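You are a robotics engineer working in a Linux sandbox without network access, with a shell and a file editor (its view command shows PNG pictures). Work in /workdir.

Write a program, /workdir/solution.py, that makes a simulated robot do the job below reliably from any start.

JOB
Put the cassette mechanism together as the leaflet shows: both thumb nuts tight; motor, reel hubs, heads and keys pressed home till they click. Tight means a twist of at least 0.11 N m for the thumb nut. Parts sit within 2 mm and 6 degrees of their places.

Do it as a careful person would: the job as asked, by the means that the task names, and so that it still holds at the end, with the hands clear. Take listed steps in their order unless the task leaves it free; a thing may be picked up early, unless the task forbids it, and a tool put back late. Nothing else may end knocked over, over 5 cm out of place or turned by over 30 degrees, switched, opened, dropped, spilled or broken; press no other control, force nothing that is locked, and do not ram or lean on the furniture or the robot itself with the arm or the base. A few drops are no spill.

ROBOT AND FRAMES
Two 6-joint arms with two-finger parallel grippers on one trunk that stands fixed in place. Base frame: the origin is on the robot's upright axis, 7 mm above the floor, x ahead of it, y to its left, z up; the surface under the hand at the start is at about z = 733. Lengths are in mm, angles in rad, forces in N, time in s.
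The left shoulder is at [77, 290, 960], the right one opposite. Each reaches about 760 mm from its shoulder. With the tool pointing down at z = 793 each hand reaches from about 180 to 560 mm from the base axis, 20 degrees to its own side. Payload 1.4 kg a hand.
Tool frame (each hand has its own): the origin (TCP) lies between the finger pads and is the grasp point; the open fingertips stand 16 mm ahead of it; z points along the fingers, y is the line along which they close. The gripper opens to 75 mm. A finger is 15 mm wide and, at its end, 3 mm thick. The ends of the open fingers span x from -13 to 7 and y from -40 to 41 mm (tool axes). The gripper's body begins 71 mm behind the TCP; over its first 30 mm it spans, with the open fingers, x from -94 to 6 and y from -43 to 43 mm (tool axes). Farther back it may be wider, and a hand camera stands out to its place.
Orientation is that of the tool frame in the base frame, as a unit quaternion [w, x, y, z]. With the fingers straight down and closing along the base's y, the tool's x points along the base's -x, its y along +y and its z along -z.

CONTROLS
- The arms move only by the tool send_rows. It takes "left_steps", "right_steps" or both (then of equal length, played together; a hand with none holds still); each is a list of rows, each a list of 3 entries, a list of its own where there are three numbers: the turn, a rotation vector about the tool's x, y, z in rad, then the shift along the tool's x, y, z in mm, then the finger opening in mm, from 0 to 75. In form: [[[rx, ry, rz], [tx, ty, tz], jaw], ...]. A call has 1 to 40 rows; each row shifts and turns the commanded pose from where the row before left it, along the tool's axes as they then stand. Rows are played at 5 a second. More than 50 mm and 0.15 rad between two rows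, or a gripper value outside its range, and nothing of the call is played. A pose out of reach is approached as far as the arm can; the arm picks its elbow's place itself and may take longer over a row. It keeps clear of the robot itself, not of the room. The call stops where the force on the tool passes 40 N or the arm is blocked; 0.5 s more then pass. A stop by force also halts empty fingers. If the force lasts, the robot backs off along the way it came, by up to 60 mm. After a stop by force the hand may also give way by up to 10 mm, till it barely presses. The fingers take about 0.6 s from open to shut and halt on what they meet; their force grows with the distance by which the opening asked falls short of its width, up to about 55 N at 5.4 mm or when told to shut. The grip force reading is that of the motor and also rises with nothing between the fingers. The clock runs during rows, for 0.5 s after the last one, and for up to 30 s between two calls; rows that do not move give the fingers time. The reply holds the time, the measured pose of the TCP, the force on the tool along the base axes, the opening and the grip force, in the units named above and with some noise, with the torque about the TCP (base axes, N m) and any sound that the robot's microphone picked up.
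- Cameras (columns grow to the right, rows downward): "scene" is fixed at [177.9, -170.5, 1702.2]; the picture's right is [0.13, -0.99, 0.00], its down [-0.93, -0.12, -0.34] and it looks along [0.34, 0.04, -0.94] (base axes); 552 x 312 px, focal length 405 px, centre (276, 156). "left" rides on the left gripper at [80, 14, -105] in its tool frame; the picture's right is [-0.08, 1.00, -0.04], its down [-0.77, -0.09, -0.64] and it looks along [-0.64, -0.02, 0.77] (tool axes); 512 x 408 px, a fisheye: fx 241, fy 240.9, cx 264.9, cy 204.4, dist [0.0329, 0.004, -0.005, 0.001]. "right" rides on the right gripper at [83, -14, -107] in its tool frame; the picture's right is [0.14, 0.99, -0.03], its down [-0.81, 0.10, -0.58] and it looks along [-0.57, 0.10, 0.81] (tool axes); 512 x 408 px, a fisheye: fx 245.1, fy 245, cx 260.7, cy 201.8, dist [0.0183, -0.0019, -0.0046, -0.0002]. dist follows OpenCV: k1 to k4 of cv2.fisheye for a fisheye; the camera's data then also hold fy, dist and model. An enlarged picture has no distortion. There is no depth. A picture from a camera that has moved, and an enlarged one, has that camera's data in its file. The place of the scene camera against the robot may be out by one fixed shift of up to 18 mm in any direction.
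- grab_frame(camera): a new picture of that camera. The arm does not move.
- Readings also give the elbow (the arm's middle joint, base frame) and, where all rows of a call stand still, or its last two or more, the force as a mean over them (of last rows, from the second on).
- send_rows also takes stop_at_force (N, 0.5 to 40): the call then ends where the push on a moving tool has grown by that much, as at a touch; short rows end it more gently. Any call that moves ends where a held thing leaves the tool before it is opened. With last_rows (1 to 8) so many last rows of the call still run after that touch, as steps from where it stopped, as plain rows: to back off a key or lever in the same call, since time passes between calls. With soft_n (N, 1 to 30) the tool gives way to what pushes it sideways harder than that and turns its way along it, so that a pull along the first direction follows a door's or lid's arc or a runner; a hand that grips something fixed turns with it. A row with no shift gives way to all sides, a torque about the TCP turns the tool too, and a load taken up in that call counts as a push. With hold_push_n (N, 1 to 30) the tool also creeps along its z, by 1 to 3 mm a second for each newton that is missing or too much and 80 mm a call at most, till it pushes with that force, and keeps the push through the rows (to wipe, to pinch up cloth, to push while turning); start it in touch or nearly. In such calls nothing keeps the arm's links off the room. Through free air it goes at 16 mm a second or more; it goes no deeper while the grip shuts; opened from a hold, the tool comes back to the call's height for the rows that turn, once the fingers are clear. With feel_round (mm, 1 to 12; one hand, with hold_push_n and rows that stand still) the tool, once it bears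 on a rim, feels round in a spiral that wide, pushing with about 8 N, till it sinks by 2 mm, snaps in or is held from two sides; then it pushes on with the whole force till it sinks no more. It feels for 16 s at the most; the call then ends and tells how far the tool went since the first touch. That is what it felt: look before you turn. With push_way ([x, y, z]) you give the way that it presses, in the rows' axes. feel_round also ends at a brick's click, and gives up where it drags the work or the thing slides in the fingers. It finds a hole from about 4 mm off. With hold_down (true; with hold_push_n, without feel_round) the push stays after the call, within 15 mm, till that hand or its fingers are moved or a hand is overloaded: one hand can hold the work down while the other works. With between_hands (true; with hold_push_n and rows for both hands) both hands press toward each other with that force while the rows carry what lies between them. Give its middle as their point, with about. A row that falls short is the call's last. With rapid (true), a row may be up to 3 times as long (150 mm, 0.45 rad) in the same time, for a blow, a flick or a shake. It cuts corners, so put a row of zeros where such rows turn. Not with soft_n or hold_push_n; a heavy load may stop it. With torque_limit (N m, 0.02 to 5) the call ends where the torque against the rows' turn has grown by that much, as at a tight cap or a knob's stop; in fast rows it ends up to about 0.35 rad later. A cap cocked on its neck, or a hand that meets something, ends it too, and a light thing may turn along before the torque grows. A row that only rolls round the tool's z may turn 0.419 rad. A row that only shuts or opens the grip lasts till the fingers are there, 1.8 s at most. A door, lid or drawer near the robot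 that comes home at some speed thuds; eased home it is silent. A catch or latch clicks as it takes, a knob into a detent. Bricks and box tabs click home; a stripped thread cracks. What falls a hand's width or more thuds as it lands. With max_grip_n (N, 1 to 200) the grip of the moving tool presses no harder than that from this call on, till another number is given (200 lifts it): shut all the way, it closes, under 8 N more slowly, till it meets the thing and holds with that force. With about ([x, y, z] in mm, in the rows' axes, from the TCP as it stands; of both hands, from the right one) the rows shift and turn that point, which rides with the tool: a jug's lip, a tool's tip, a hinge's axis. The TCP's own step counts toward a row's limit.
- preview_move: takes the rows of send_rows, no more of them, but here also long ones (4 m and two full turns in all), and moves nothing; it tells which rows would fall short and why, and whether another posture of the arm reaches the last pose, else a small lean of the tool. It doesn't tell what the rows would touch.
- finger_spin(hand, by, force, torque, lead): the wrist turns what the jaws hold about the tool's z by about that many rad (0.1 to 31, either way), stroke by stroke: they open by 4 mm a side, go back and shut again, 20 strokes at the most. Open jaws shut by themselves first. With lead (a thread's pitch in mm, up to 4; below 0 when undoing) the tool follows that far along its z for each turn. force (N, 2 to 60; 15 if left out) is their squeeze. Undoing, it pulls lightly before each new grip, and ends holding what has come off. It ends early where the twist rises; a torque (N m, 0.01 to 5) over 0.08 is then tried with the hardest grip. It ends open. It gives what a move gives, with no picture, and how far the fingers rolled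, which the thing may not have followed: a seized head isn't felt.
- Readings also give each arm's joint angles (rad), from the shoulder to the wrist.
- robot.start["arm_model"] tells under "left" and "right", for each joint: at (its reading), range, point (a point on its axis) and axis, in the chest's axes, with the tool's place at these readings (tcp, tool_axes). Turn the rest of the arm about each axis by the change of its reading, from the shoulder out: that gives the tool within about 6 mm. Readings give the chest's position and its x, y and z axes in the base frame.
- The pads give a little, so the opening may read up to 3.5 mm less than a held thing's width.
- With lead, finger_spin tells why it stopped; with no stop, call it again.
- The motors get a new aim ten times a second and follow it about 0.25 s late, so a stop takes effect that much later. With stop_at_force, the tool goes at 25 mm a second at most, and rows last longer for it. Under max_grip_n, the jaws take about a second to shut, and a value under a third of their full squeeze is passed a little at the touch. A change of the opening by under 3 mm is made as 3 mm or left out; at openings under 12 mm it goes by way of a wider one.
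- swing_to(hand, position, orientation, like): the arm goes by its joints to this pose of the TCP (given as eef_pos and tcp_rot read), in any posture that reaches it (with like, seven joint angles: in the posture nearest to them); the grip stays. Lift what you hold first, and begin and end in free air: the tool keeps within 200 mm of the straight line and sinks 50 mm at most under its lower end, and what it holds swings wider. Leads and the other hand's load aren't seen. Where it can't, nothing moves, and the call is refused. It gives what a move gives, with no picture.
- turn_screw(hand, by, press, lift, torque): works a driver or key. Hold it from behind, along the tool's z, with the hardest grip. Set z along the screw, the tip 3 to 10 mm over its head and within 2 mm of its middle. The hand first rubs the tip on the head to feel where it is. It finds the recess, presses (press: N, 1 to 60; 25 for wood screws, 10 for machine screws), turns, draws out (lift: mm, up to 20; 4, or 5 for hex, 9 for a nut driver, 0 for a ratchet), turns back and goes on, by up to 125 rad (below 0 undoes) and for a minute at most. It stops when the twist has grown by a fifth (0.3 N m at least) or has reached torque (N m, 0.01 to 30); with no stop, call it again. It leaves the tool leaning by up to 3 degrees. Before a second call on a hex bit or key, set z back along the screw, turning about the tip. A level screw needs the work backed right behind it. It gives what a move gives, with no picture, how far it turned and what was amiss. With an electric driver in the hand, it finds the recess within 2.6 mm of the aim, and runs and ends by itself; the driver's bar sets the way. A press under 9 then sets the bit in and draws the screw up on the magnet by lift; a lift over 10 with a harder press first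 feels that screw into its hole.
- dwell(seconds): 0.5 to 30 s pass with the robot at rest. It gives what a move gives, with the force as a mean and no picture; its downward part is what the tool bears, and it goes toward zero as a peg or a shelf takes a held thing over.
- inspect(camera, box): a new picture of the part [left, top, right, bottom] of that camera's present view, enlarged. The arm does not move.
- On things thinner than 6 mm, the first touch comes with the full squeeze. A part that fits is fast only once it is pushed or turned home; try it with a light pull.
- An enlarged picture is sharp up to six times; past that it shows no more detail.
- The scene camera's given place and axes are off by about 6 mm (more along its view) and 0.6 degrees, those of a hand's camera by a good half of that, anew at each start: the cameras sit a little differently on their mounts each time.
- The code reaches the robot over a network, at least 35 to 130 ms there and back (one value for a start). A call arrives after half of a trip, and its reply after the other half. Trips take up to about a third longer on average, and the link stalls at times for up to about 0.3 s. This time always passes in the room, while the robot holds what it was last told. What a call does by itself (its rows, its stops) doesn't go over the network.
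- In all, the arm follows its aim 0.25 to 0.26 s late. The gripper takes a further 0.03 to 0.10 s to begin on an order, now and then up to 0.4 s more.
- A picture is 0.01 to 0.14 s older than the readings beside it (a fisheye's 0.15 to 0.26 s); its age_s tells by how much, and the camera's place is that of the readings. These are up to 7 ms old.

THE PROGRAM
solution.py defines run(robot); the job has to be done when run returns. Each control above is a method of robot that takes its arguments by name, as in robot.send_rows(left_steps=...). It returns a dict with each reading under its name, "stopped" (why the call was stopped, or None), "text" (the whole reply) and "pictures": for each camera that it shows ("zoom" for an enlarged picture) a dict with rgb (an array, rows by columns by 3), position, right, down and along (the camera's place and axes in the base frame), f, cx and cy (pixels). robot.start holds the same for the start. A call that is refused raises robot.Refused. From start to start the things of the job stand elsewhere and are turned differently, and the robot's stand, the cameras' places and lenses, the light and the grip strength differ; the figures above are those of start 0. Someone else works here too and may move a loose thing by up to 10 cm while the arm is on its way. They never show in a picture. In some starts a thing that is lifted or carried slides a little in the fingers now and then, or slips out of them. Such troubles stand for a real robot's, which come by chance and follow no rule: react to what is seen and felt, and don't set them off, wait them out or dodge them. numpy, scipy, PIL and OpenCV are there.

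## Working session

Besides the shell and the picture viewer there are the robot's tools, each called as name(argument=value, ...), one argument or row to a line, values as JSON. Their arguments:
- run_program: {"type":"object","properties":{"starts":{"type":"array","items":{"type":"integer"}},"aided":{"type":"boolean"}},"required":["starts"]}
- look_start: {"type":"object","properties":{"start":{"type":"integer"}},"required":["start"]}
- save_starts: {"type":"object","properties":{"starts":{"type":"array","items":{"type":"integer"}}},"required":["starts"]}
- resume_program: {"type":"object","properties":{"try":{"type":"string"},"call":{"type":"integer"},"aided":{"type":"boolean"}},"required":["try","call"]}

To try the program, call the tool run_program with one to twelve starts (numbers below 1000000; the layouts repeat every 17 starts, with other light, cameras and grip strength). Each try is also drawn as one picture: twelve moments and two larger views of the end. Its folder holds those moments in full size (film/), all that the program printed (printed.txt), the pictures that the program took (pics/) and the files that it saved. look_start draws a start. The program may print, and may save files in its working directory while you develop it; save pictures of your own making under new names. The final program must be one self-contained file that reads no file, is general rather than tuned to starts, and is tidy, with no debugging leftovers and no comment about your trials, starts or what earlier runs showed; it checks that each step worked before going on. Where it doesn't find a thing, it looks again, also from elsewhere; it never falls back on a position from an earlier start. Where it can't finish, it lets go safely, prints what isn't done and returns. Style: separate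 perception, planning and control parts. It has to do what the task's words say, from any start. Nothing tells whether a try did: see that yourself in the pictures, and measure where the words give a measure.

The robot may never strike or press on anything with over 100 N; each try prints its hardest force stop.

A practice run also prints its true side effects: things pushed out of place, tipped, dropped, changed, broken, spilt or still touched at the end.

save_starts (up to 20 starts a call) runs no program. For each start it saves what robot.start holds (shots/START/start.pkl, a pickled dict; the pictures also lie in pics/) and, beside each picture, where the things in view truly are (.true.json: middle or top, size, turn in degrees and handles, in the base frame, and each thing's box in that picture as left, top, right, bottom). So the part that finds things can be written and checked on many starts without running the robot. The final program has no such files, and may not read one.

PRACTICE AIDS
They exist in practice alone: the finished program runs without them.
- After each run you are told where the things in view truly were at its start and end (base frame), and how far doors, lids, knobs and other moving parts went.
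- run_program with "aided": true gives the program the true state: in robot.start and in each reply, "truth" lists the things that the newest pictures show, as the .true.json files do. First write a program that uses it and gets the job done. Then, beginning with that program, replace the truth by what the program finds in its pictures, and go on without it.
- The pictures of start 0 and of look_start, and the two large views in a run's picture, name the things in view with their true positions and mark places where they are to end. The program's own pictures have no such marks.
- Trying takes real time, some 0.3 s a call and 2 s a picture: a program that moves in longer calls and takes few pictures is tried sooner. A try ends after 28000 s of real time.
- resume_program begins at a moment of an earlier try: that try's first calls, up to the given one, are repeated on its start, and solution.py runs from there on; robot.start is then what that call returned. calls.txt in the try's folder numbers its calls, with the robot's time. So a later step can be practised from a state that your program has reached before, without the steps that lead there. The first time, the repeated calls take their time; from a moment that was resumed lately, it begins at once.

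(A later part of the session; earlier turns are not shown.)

View /tmp/m.png

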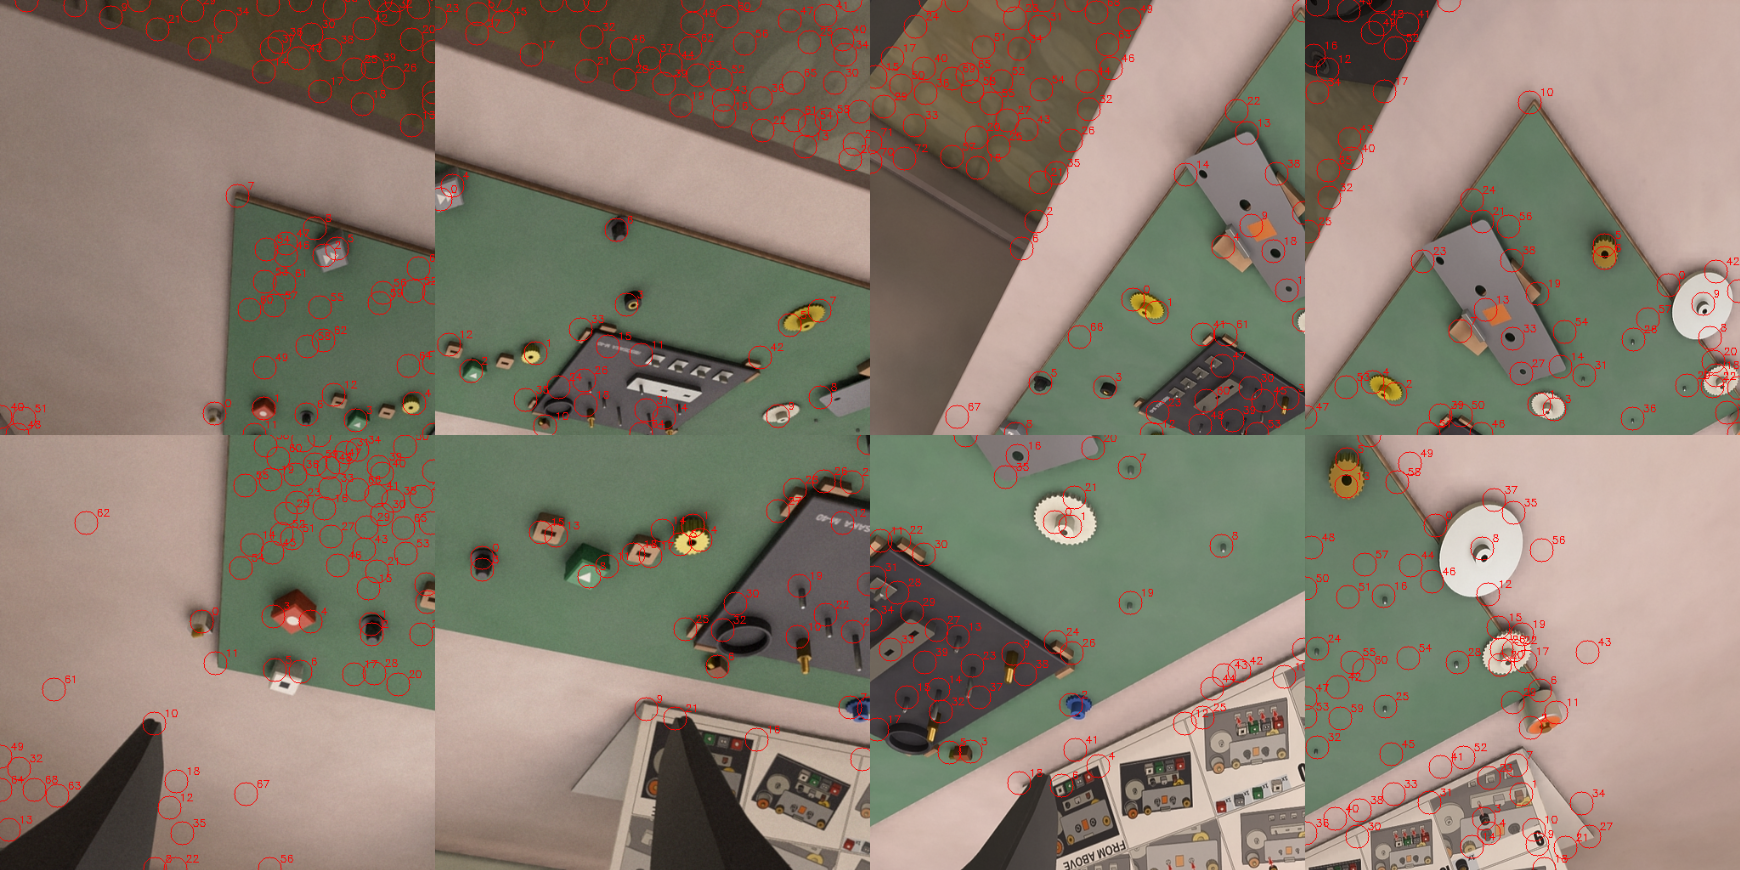

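```bash
cd /workdir && wc -l src/*.py exp/*.py tools/*
```

```text
    88 src/s10_geometry.py
    67 src/s15_kinematics.py
   136 src/s20_shapes.py
   271 src/s30_things.py
   218 src/s40_fitting.py
   104 src/s45_calibration.py
   135 src/s50_looking.py
   118 src/s55_parts.py
   296 src/s60_planning.py
   103 src/s70_arm.py
   191 src/s80_station.py
    23 exp/bd.py
    10 exp/cal2.py
    17 exp/cal3.py
    22 exp/cal4.py
    33 exp/ch2.py
    31 exp/chassis_ba.py
    70 exp/dbg.py
    12 exp/e1.py
    34 exp/e2.py
    25 exp/e3.py
    34 exp/e4.py
    26 exp/e5.py
    27 exp/e6.py
    13 exp/e7.py
    10 exp/e8.py
    59 exp/fing.py
    30 exp/k1.py
    42 exp/kin.py
    49 exp/lib0.py
    68 exp/lib1.py
    74 exp/parts.py
    27 exp/prep.py
    13 tools/crops.py
     6 tools/fake.py
    14 tools/lm.py
    53 tools/load.py
     2 tools/mk.sh
    12 tools/mont.py
     7 tools/plot.py
  2570 total
```

```bash
cd /workdir && cat src/s10_geometry.py src/s15_kinematics.py src/s20_shapes.py
```

```text
import copy
import itertools
from collections import Counter, namedtuple

import cv2
import numpy as np
from scipy.optimize import least_squares
from scipy.spatial.transform import Rotation

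# =====================================================================================
# GEOMETRY
# =====================================================================================

EX, EY, EZ = np.eye(3)
DEG = np.pi / 180


def unit(v):
    v = np.asarray(v, float)
    return v / (np.linalg.norm(v, axis=-1, keepdims=True) + 1e-12)


def rot(vector):
    """Rotation matrix of a rotation vector."""
    return cv2.Rodrigues(np.asarray(vector, float))[0]


def rotvec(matrix):
    return Rotation.from_matrix(matrix[..., :3, :3]).as_rotvec()


def pose(rotation=None, position=(0, 0, 0)):
    out = np.eye(4)
    if rotation is not None:
        out[:3, :3] = rotation
    out[:3, 3] = position
    return out


def shift(x, y=None, z=None):
    return pose(None, x if y is None else (x, y, z))


def turn(vector, about=(0, 0, 0)):
    """The motion that turns by a rotation vector about a point."""
    rotation = rot(vector)
    return pose(rotation, about - rotation @ np.asarray(about, float))


def inv(frame):
    return pose(frame[:3, :3].T, -frame[:3, :3].T @ frame[:3, 3])


def apply(frame, points):
    return np.asarray(points, float) @ frame[:3, :3].T + frame[:3, 3]


def nudge(frame, step):
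    """The frame after a step [turn, shift] along its own axes."""
    return frame @ pose(rot(step[:3]), step[3:6])


def step_between(frame, other):
    """The step [turn, shift], along the axes of frame, that leads to other."""
    change = inv(frame) @ other
    return np.r_[rotvec(change), change[:3, 3]]


def angle_between(a, b):
    return np.arccos(np.clip(np.dot(unit(a), unit(b)), -1, 1))


def swing(a, b):
    """The shortest rotation vector that takes direction a to direction b."""
    axis = np.cross(a, b)
    if np.linalg.norm(axis) < 1e-9:
        axis = np.cross(a, EX if abs(unit(a)[0]) < 0.9 else EY)
    return unit(axis) * angle_between(a, b)


def wrap(angle):
    return (angle + np.pi) % (2 * np.pi) - np.pi


def heading(vector):
    return np.arctan2(vector[1], vector[0])


# =====================================================================================
# KINEMATICS. Joints: azimuth, three pitches, wrist swing, roll; the same for both arms.
# =====================================================================================

SIDES = {"left": 1, "right": -1}
ARM_BASE = {hand: np.array([60.0, 300.0 * side, 960.0]) for hand, side in SIDES.items()}
JOINT_AXES = (2, 1, 1, 1, 0, 2)
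LINKS = np.array([[20, 0, 0], [0, 0, 264], [-60, 0, 245], [0, 0, 73.8], [0, 0, 0], [44, 0, 166.5]])
JOINT_LOW = np.array([-1.9, -1.2, 0.42, -1.5, -1.45, -2.02])
JOINT_HIGH = np.array([1.9, 2.0, 2.95, 1.5, 1.45, 2.02])
TOOL_DOWN = np.diag([-1.0, 1.0, -1.0])


def link_frames(hand, joints):
    """The frames at the far ends of the six links (the last is the tool's), for any array of postures."""
    joints = np.asarray(joints, float)
    frame, frames = shift(ARM_BASE[hand]), []
    for k, axis in enumerate(JOINT_AXES):
        a, b = (axis + 1) % 3, (axis + 2) % 3
        step = np.tile(np.eye(4), joints.shape[:-1] + (1, 1))
        step[..., a, a] = step[..., b, b] = np.cos(joints[..., k])
        step[..., b, a] = np.sin(joints[..., k])
        step[..., a, b] = -step[..., b, a]
        step[..., :3, 3] = step[..., :3, :3] @ LINKS[k]
        frame = frame @ step
        frames.append(frame)
    return frames


def forward(hand, joints):
    return link_frames(hand, joints)[-1]


def backward(hand, tools):
    """Joints for any array of tool frames; out of reach, the elbow comes out below its range."""
    rotation = tools[..., :3, :3]
    wrist = tools[..., :3, 3] - rotation @ LINKS[5] - ARM_BASE[hand]
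    azimuth = np.arctan2(wrist[..., 1], wrist[..., 0])
    cos, sin = np.cos(azimuth)[..., None], np.sin(azimuth)[..., None]
    outward = cos * rotation[..., 0, :] + sin * rotation[..., 1, :]
    sideways = cos * rotation[..., 1, :] - sin * rotation[..., 0, :]
    pitch = np.arctan2(outward[..., 2], rotation[..., 2, 2]) % (2 * np.pi)
    out = np.hypot(wrist[..., 0], wrist[..., 1]) - LINKS[0, 0] - LINKS[3, 2] * np.sin(pitch)
    up = wrist[..., 2] - LINKS[3, 2] * np.cos(pitch)
    upper, lower = np.linalg.norm(LINKS[1:3], axis=1)
    stretch = (out ** 2 + up ** 2 - upper ** 2 - lower ** 2) / (2 * upper * lower)
    bend = np.arccos(np.clip(stretch, -1, 1))
    shoulder = np.arctan2(out, up) - np.arctan2(lower * np.sin(bend), upper + lower * np.cos(bend))
    elbow = bend - np.arctan2(LINKS[2, 0], LINKS[2, 2]) - np.maximum(stretch - 1, 0)
    return np.stack([azimuth, shoulder, elbow, pitch - shoulder - elbow,
                     -np.arcsin(np.clip(sideways[..., 2], -1, 1)),
                     np.arctan2(sideways[..., 0], sideways[..., 1])], -1)


def jacobian(hand, joints, point):
    """The turn and shift (base axes) of a point that rides on the tool, for each joint's turn."""
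    frames = link_frames(hand, joints)
    pivots = np.array([ARM_BASE[hand]] + [frame[:3, 3] for frame in frames[:5]])
    axes = np.array([frame[:3, axis] for frame, axis in zip(frames, JOINT_AXES)])
    return np.c_[axes, np.cross(axes, point - pivots)].T


def joint_room(joints):
    """How far (rad) the tightest joint is from the end of its range; below 0 beyond it."""
    return np.minimum(joints - JOINT_LOW, JOINT_HIGH - joints).min(-1)


# =====================================================================================
# SHAPES: things as unions of convex solids
# =====================================================================================

# Two rings of corners, joined by side faces. style: "sharp", "smooth" (side edges show only
# as an outline), "print" (a flat mark) or "hidden" (hides what is behind it, has no edges).
Solid = namedtuple("Solid", "low high colour style")


def circle(radius, sides=32, at=(0, 0), phase=0.0):
    angles = phase + np.arange(sides) * 2 * np.pi / sides
    return np.c_[np.cos(angles), np.sin(angles)] * radius + at


def oblong(length, width, at=(0, 0), corner=0.0):
    signs = np.array([[1, 1], [-1, 1], [-1, -1], [1, -1]])
    middles = signs * (length / 2 - corner, width / 2 - corner) + at
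    if not corner:
        return middles
    return np.vstack([circle(corner, 16, m, k * np.pi / 2)[:5] for k, m in enumerate(middles)])


def loft(outline, bottom, top, colour, upper=None, style="sharp"):
    upper = outline if upper is None else upper
    ones = np.ones(len(outline))
    return Solid(np.c_[outline, bottom * ones], np.c_[upper, top * ones], colour, style)


def drum(radius, bottom, top, colour, at=(0, 0), upper=None, sides=32):
    upper = radius if upper is None else upper
    return loft(circle(radius, sides, at), bottom, top, colour, circle(upper, sides, at), "smooth")


def mark(outline, height, colour):
    return loft(np.asarray(outline, float), height - 0.02, height + 0.02, colour, style="print")


def moved(solid, frame):
    return solid._replace(low=apply(frame, solid.low), high=apply(frame, solid.high))


def underside(outline, height, colour):
    return moved(mark(outline, -height, colour), turn(np.pi * EX))


class Model:
    """A thing's solids, prepared for drawing, for tests of sight and for fitting its edges."""

    def __init__(self, solids, spacing=1.0):
        self.solids, self.scale = solids, 1.0  # the solids themselves stay at full size
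        self.corners = np.vstack([np.vstack([s.low, s.high]) for s in solids])
        self.faces, owners, edges, base = [], [], [], 0
        for number, solid in enumerate(solids):
            n, first = len(solid.low), len(self.faces)
            low, high = base + np.arange(n), base + n + np.arange(n)
            for i in range(n):
                j = (i + 1) % n
                self.faces.append([low[i], low[j], high[j], high[i]])
                if solid.style == "print":
                    edges.append((high[i], high[j], first + n + 1, first + n + 1, 1, number))
                elif solid.style != "hidden":
                    edges.append((low[i], low[j], first + i, first + n, 1, number))
                    edges.append((high[i], high[j], first + i, first + n + 1, 1, number))
                    edges.append((low[j], high[j], first + i, first + j, solid.style == "sharp", number))
            self.faces += [list(low[::-1]), list(high)]
            owners += [number] * (n + 2)
            base += 2 * n
        self.owner = np.array(owners)
        self.first_face = np.searchsorted(self.owner, np.arange(len(solids)))
        rings = [self.corners[face] for face in self.faces]
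        self.face_middle = np.array([ring.mean(0) for ring in rings])
        self.normals = unit([np.cross(ring, np.roll(ring, -1, 0)).sum(0) for ring in rings])
        self.offsets = (self.normals * self.face_middle).sum(1)
        self.middle = (self.corners.min(0) + self.corners.max(0)) / 2
        self.radius = np.linalg.norm(self.corners - self.middle, axis=1).max()
        self._sample_edges(np.array(edges, int).reshape(-1, 6), spacing)

    def _sample_edges(self, edges, spacing):
        """Spread points along the edges; drop those buried in, or flush with, another solid."""
        lengths = np.linalg.norm(self.corners[edges[:, 1]] - self.corners[edges[:, 0]], axis=1)
        counts = np.maximum(1, np.round(lengths / spacing)).astype(int)
        share = np.concatenate([(np.arange(n) + 0.5) / n for n in counts] + [[]])
        lengths, edges = np.repeat(lengths / counts, counts), np.repeat(edges, counts, 0)
        start, end = self.corners[edges[:, 0]], self.corners[edges[:, 1]]
        points = start + share[:, None] * (end - start)
        one, other = self.normals[edges[:, 2]], self.normals[edges[:, 3]]
        printed = edges[:, 2] == edges[:, 3]
        cosine = (one * other).sum(1, keepdims=True)
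        over_one = self.contains(points + 0.06 * (one - unit(other - cosine * one)))
        over_other = self.contains(points + 0.06 * (other - unit(one - cosine * other)))
        beyond = self.contains(points + 0.06 * (one + other))
        keep = printed | ~(over_one | over_other) | ((over_one ^ over_other) & beyond)
        edges[over_one & ~printed, 2] = edges[over_one & ~printed, 3]
        edges[over_other & ~printed, 3] = edges[over_other & ~printed, 2]
        self.edges, self.share, self.lengths = edges[keep], share[keep], lengths[keep]
        self.points, self.tangents = points[keep], unit(end - start)[keep]

    def contains(self, points):
        outside = points @ self.normals.T > self.offsets
        inside = ~np.logical_or.reduceat(outside, self.first_face, axis=1)
        return inside[:, [s.style != "print" for s in self.solids]].any(1)

    def scaled(self, factor):
        twin = copy.copy(self)
        for name in ("scale", "corners", "face_middle", "offsets", "middle", "radius", "points", "lengths"):
            setattr(twin, name, getattr(self, name) * factor)
        return twin

    def keeping(self, chosen):
        """The model with only these of its edge points."""
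        twin = copy.copy(self)
        for name in ("edges", "share", "lengths", "points", "tangents"):
            setattr(twin, name, getattr(self, name)[chosen])
        return twin

    def hides(self, eye, points, margin=0.0):
        """Which points the solids, grown by margin, hide from the eye (all in the model's frame)."""
        rays = (points - eye).astype(np.float32)
        rate = rays @ self.normals.T.astype(np.float32)
        room = (self.offsets + margin - self.normals @ eye).astype(np.float32)
        rate[rate == 0] = 1e-9
        crossing = room / rate
        enter = np.maximum.reduceat(np.where(rate < 0, crossing, 0), self.first_face, axis=1)
        leave = np.minimum.reduceat(np.where(rate > 0, crossing, 1), self.first_face, axis=1)
        return (enter < leave).any(1)

    def visible_edges(self, eye, most=None):
        """Numbers of the edge points that an eye (in the model's frame) sees."""
        facing = self.normals @ eye > self.offsets
        one, other = facing[self.edges[:, 2]], facing[self.edges[:, 3]]
        chosen = np.flatnonzero((one != other) | (one & (self.edges[:, 4] == 1)))
        if most and len(chosen) > most:
            chosen = chosen[np.argsort(chosen * 0.6180339887 % 1)[:most]]
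        return chosen[~self.hides(eye, self.points[chosen], -0.04)]
```

```bash
cd /workdir && cat src/s30_things.py
```

```text
# =====================================================================================
# THE THINGS OF THE JOB, at full size. Chassis axes: x right, y to the back, z up, from the
# plate's top between the reel spindles. A part's origin is the middle of the face it sits on.
# =====================================================================================

SPINDLES = [(-21.25, 0), (21.25, 0)]
POSTS = [(-56, 8), (50, 16)]
CAM_PIN, IDLER_PIN, FLYWHEEL_PIN, ROLLER_PIN = (-42.05, -26.5), (48.3, -9.9), (80.05, -30.45), (30, -52)
MOTOR_RING = (91.75, 19.8)
HEAD_SLOTS = [(-30, -52), (0, -52)]
KEY_STEMS = [(-46 + 28 * k, -86) for k in range(4)]
CHASSIS_MIDDLE = np.array([19.9, -28.8, 0])
BOARD_MIDDLE, BOARD_SIZE = np.array([19.5, -57.5]), np.array([715, 301])
BOARD_TOP, TABLE_TOP = -8, -17
LEAFLET_SIZE, LEAFLET_LEAN = np.array([420, 303]), 60 * DEG
DRAWN_KEYS = [(121 + 13.45 * k, 18.5) for k in range(4)]


def pin(at, bottom, top, radius=2.0, colour="steel"):
    return [drum(radius, bottom, top - 1.6, colour, at, sides=16),
            drum(radius, top - 1.6, top, colour, at, radius - 1, sides=16)]


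def blade(at, bottom, top, colour):
    return [loft(oblong(7.9, 2.8, at), bottom, top - 1.5, colour),
            loft(oblong(7.9, 2.8, at), top - 1.5, top, colour, oblong(7.4, 1.4, at))]


def chassis_solids():
    solids = [loft(oblong(192, 140.5, CHASSIS_MIDDLE[:2]), -5.4, -0.5, "black"),
              loft(oblong(84.2, 19.3, (0, -52.5), 2.4), 0, 8.1, "steel", style="smooth"),
              drum(17.6, 0, 7, "black", MOTOR_RING, sides=48), mark(circle(15.4, 48, MOTOR_RING), 7, "black")]
    solids += [mark(oblong(8.4, 3.2, at), 8.1, "black") for at in HEAD_SLOTS]
    for at in KEY_STEMS:
        solids += [loft(oblong(14, 14, at), 0, 3, "steel")] + blade(at, 3, 11.45, "steel")
    for at in SPINDLES:
        solids += pin(at, 0, 27.3)
    for at in (CAM_PIN, IDLER_PIN, FLYWHEEL_PIN):
        solids += pin(at, 0, 13.6)
    for at in POSTS:
        solids += [loft(circle(4.55, 6, at, np.pi / 6), 0, 14.75, "brass")] + pin(at, 14.75, 25.9, 2.35, "brass")
    return solids + pin(ROLLER_PIN, 8.1, 20.3)


def board_solids():
    solids = [loft(oblong(*BOARD_SIZE, BOARD_MIDDLE), TABLE_TOP, BOARD_TOP, "green"),
              loft(oblong(90, 32, (-210, -148)), BOARD_TOP, 2, "wood")]
    for signs in itertools.product((1, -1), repeat=2):
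        for size, at in (((16.3, 8.5), (85.85, 74.55)), ((8.5, 16.3), (100.26, 60.05))):
            solids.append(loft(oblong(*size, CHASSIS_MIDDLE[:2] + np.multiply(at, signs)), BOARD_TOP, -1.9, "wood"))
    solids += [loft(oblong(16.3, 16.3, (x, -30), 2.4), BOARD_TOP, -1, "wood", style="smooth") for x in (184.6, 244.2)]
    for at in ((-299, 27), (-227, 28), (-150, 28), (-289, -48), (-224, -48)):
        solids += pin(at, BOARD_TOP, -2.5, 1.8)
    return solids


def leaflet_solids():
    """The sheet and its drawings of the chassis. Axes: x right from the middle of its foot, y up the sheet."""
    drawing = np.array([[-183, 250.3], [-199.1, 207.4], [-121, 189.3], [-106.9, 235.7]])
    drawings = [drawing + (101.75 * k, 0) for k in range(4)] + [drawing + (203.2, -170.3)]
    sheet = oblong(*LEAFLET_SIZE, (0, LEAFLET_SIZE[1] / 2))
    return [mark(shape, 0, "black") for shape in [sheet, *drawings]] + top_view_solids()[:1]


def top_view_solids():
    """The leaflet's last drawing, which shows the keys from above."""
    return [mark(oblong(92.7, 66.8, (152.65, 46.1)), 0, "black")] + [mark(oblong(10.7, 9.7, at), 0, "white") for at in DRAWN_KEYS]


def toothed(count, root, tip, bottom, top, colour):
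    tooth = loft(np.array([[tip, -0.47], [tip, 0.47], [root - 0.3, 0.95], [root - 0.3, -0.95]]), bottom, top, colour)
    return [drum(root, bottom, top, colour, sides=2 * count)] + [
        moved(tooth, turn(2 * np.pi * k / count * EZ)) for k in range(count)]


def boss(bottom, colour):
    return [drum(5.48, bottom, 13, colour), mark(circle(2.15, 24), 13, "hole"), underside(circle(2.9, 24), 0, "hole")]


def gear_solids(count, colour, plain):
    radius = count / 2
    disc = [drum(radius + 0.35, 0, 3.45, colour)] if plain else toothed(count, radius - 0.1, radius + 0.8, 0, 3.45, colour)
    return disc + boss(3.45, colour)


def flywheel_solids():
    return [drum(27, 0, 6, "steel", sides=64)] + boss(6, "steel")


def deck_solids():
    holes = [circle(4.44, 24, at) for at in SPINDLES] + [circle(2.9, 24, at) for at in POSTS]
    return [loft(oblong(130, 58, (-3, -5), 4), 0, 2, "steel", style="smooth"),
            loft(oblong(25.6, 4.8, (0, 21.5)), 2, 10, "steel"),
            mark(oblong(14, 20, (0, -1)), 2, "orange")] + [mark(hole, 2, "hole") for hole in holes]


def nut_solids(plain):
    knurl = [drum(9.25, 3.2, 12, "brass")] if plain else toothed(20, 8.72, 9.6, 3.2, 12, "brass")
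    return knurl + [drum(5, 0, 3.2, "brass"), mark(circle(2.74, 24), 12, "hole"), underside(circle(3.4, 24), 0, "hole")]


def motor_solids():
    return [drum(15, 0, 22.2, "steel", sides=48), drum(15, 22.2, 23.4, "steel", upper=14, sides=48),
            mark(circle(13, 48), 23.4, "orange"), drum(4.5, 23.4, 25.8, "brass", upper=3.25),
            drum(3.25, 25.8, 28.4, "brass", upper=4.55)]


def hub_solids(plain):
    spline = loft(oblong(10.95, 1.87), 2, 11, "black", style="smooth")
    splines = [] if plain else [moved(spline, turn(k * np.pi / 3 * EZ)) for k in range(3)]
    return [drum(8.5, 0, 2, "black"), drum(5.1 if plain else 4.63, 2, 11, "black"), drum(4.63, 11, 12.8, "black"),
            drum(4.63, 12.8, 15, "black", upper=3)] + splines


def roller_solids():
    rings = [(circle(3.72, 24), "brass"), (circle(2.88, 24), "hole")]
    return [drum(7, 0, 11, "black")] + [f(ring, z, colour) for ring, colour in rings for f, z in ((mark, 11), (underside, 0))]


def head_solids(width, colour):
    face = np.array([[-2, -6], [2, -6], [2, 3], [1, 5.3], [0, 6], [-1, 5.3], [-2, 3]]) * (width / 4, 1)
    return [loft(face, 0, 12, colour), mark(oblong(3.1, 4.1, (0, 3.3)), 12, "black"),
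            loft(oblong(8, 3.05), -5.08, 0, "brass"), loft(oblong(6.2, 1.2), -6, -5.08, "brass", oblong(8, 3.05))]


def arrow(back, tip, width):
    return [[tip, 0], [back, width / 2], [back, -width / 2]]


def key_solids(colour, signs, ink="white"):
    return [loft(oblong(22, 20, corner=1.5), 0, 9, colour, style="smooth"), loft(oblong(22, 20), 9, 12.8, colour),
            loft(oblong(22, 20), 12.8, 14, colour, oblong(19.6, 17.6))] + [mark(sign, 14, ink) for sign in signs]


# The fingers close along an axis of the part, on opposite faces of a box (a flat one for a drum).
# With flanged, the part widens under the box, so that they have to stay above its foot.
Grip = namedtuple("Grip", "axis middle size flanged", defaults=[False])


class Kind:
    """A sort of part. repeats: how often its looks repeat in one turn (0: always). stands: the
    directions, in its own axes, that may point down when it is set down; rests: others that may when it
    has fallen; lean: by how many degrees it may be let go askew and still fall onto the face meant."""

    def __init__(self, name, scale, solids, grips, repeats=0, plain=None, stands=(-EZ,), rests=(), lean=20):
        self.name, self.repeats, self.lean = name, repeats, lean
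        self.round, self.colour = repeats not in (1, 2), solids[0].colour
        self.model = Model(solids, 0.6).scaled(scale)
        self.plain = Model(plain, 0.6).scaled(scale) if plain else self.model
        self.grips = [g._replace(middle=np.multiply(g.middle, scale), size=np.multiply(g.size, scale)) for g in grips]
        self.stands, self.rests = unit(stands), unit([*stands, *rests])
        count = 24 if self.round else repeats
        self.twins = np.array([turn(2 * np.pi * k / count * EZ) for k in range(count)])

    def resting(self, down, yaw, ground):
        """Its frame when it lies that way up, with its middle over a point of the ground."""
        frame = pose(rot(yaw * EZ) @ rot(swing(down, -EZ)), ground) @ shift(-self.model.middle)
        return shift(0, 0, ground[2] - self.foot(frame)) @ frame

    def foot(self, frame):
        return apply(frame, self.plain.corners)[:, 2].min()


def catalogue(scale):
    def gear(name, count, colour):
        grips = [Grip(1, (0, 0, 8.25), (0, 11, 9.5), True), Grip(1, (0, 0, 1.7), (0, count + 1.4, 3.4))]
        return Kind(name, scale, gear_solids(count, colour, False), grips, count, gear_solids(count, colour, True),
                    rests=[EZ, (9.5, 0, count / 2 - 4.8)], lean=50)

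    def head(name, width, colour):
        grips = [Grip(0, (0, -1.5, 6), (width, 9, 12)), Grip(1, (0, 0, 6), (0, 12, 12)), Grip(2, (0, 0, 3), (6, 1, 18))]
        return Kind(name, scale, head_solids(width, colour), grips, 1, stands=[EX, -EX, -EY], rests=[EZ, EY])

    def key(name, repeats, *looks):
        grips = [Grip(0, (0, 0, 6.4), (22, 17, 12.8)), Grip(1, (0, 0, 6.4), (19, 20, 12.8))]
        return Kind(name, scale, key_solids(*looks), grips, repeats, stands=[-EZ, EX, -EX, EY, -EY], rests=[EZ])

    kinds = [
        gear("reel gear", 34, "white"), gear("idler gear", 18, "blue"), gear("cam gear", 28, "yellow"),
        Kind("motor", scale, motor_solids(), [Grip(1, (0, 0, 15), (0, 30, 14))], rests=[EX]),
        Kind("flywheel", scale, flywheel_solids(),
             [Grip(1, (0, 0, 9.5), (0, 11, 7), True), Grip(1, (0, 0, 3), (0, 54, 6))], rests=[EZ, (7, 0, 21.5)], lean=50),
        Kind("deck plate", scale, deck_solids(), [Grip(k, (0, 21.5, 6), (25.6, 4.8, 8), True) for k in (0, 1)], 1, lean=0),
        Kind("thumb nut", scale, nut_solids(False), [Grip(1, (0, 0, 7.6), (0, 19.1, 8.8))], 20, nut_solids(True),
             stands=[-EZ, EX], rests=[EZ]),
        Kind("reel hub", scale, hub_solids(False), [Grip(1, (0, 0, 7.3), (0, 10.3, 10.6), True)], 6, hub_solids(True),
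             rests=[(10.7, 0, 3.9)], lean=30),
        head("erase head", 10, "maroon"), head("play head", 15, "steel"),
        Kind("pinch roller", scale, roller_solids(), [Grip(1, (0, 0, 5.5), (0, 14, 11))], rests=[EX], lean=30),
        key("record key", 2, "red", [circle(4.03, 24)]), key("play key", 1, "green", [arrow(-3.68, 4.59, 9.28)]),
        key("wind key", 1, "steel", [arrow(-6.05, 0, 8.15), arrow(0, 6.05, 8.15)]),
        key("stop key", 2, "white", [oblong(7, 7)], "black")]
    return {kind.name: kind for kind in kinds}


# Where a part goes. entry: the height of its foot when it first meets the seat; slack: how far off
# it may be there and still be guided in; hold: "loose", "click" or "thread".
Seat = namedtuple("Seat", "kind place entry slack hold")


def seats(key_order, scale):
    """The places of all parts, in the leaflet's order."""
    rows = [("reel gear", at, 0, 27.3, 1.9, "loose") for at in SPINDLES]
    rows += [("idler gear", IDLER_PIN, 0, 13.6, 1.9, "loose"), ("cam gear", CAM_PIN, 0, 13.6, 1.9, "loose"),
             ("motor", MOTOR_RING, 0, 7, 1.2, "click"), ("flywheel", FLYWHEEL_PIN, 0, 13.6, 1.9, "loose"),
             ("deck plate", (0, 0), 14.75, 25.9, 1.5, "loose")]
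    rows += [("thumb nut", at, 16.75, 25.9, 1.9, "thread") for at in POSTS]
    rows += [("reel hub", at, 17, 27.3, 1.5, "click") for at in SPINDLES]
    rows += [(name, at, 8.1, 14.1, 1.0, "click") for name, at in zip(("erase head", "play head"), HEAD_SLOTS)]
    rows += [("pinch roller", ROLLER_PIN, 8.1, 20.3, 1.9, "loose")]
    rows += [(name, at, 3, 11.45, 1.2, "click") for name, at in zip(key_order, KEY_STEMS)][::-1]
    return [Seat(name, np.r_[at, foot] * scale, entry * scale, slack, hold) for name, at, foot, entry, slack, hold in rows]


# A finger's sections in the tool's frame: z, x of the back edge, and y of the inner and outer faces.
FINGER = np.array([[15.2, -7.2, -0.08, 3.0], [-11.3, -29.1, 0.72, 7.73], [-38.8, -54.7, 2.6, 19.24]])
FINGER_FRONT = 6.5


def finger_model(opening):
    solids = []
    for side in (1, -1):
        rings = [(np.array([[FINGER_FRONT, inner], [FINGER_FRONT, outer - 0.6], [FINGER_FRONT - 0.6, outer],
                            [back, outer], [back, inner]]) + (0, opening / 2))[::side] * (1, side)
                 for _, back, inner, outer in FINGER]
        solids += [loft(rings[k + 1], FINGER[k + 1, 0], FINGER[k, 0], "black", rings[k], "smooth") for k in (0, 1)]
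    model = Model(solids, 0.7)
    return model.keeping((np.abs(model.tangents[:, 2]) > 0.1) | (model.points[:, 2] > 14))


class Part:
    """One part, where it was last seen. seat: where it has been fitted, or None while it is loose."""

    def __init__(self, kind, frame):
        self.kind, self.frame, self.seat = kind, frame, None

    @property
    def middle(self):
        return apply(self.frame, self.kind.model.middle)


class Bench:
    """What is known of the work: the board with the chassis, the leaflet and the parts."""

    def __init__(self, frame, scale, leaflet=None):
        self.frame, self.scale, self.leaflet = frame, scale, leaflet
        self.chassis = Model(chassis_solids(), 1.2).scaled(scale)
        self.board = Model(board_solids(), 3).scaled(scale)
        self.board_top, self.table_top = frame[2, 3] + scale * np.array([BOARD_TOP, TABLE_TOP])
        self.kinds = catalogue(scale)
        self.parts = []

    def beyond_board(self, points):
        """How far the points lie outside the board's outline (below 0: inside)."""
        local = apply(inv(self.frame), points)[..., :2] - BOARD_MIDDLE * self.scale
        return (np.abs(local) - BOARD_SIZE * self.scale / 2).max(-1)

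    def floors(self, point, radius):
        """The heights of the broad surfaces that lie within radius of a point."""
        ring = apply(inv(self.frame), np.insert(circle(radius, 8, point[:2]), 2, 0, 1))[:, :2] / self.scale
        tops = np.full(len(ring), float(TABLE_TOP))
        for solid in self.board.solids[:2] + self.chassis.solids[:1]:
            tops[((ring > solid.high.min(0)[:2]) & (ring < solid.high.max(0)[:2])).all(1)] = solid.high[0, 2]
        return self.frame[2, 3] + self.scale * np.unique(tops)

    def things(self, without=None):
        """Model and frame of everything on the bench, but for one part or the chassis."""
        return [(model, self.frame) for model in (self.board, self.chassis) if model is not without] + [
            (part.kind.plain, part.frame) for part in self.parts if part is not without]
```

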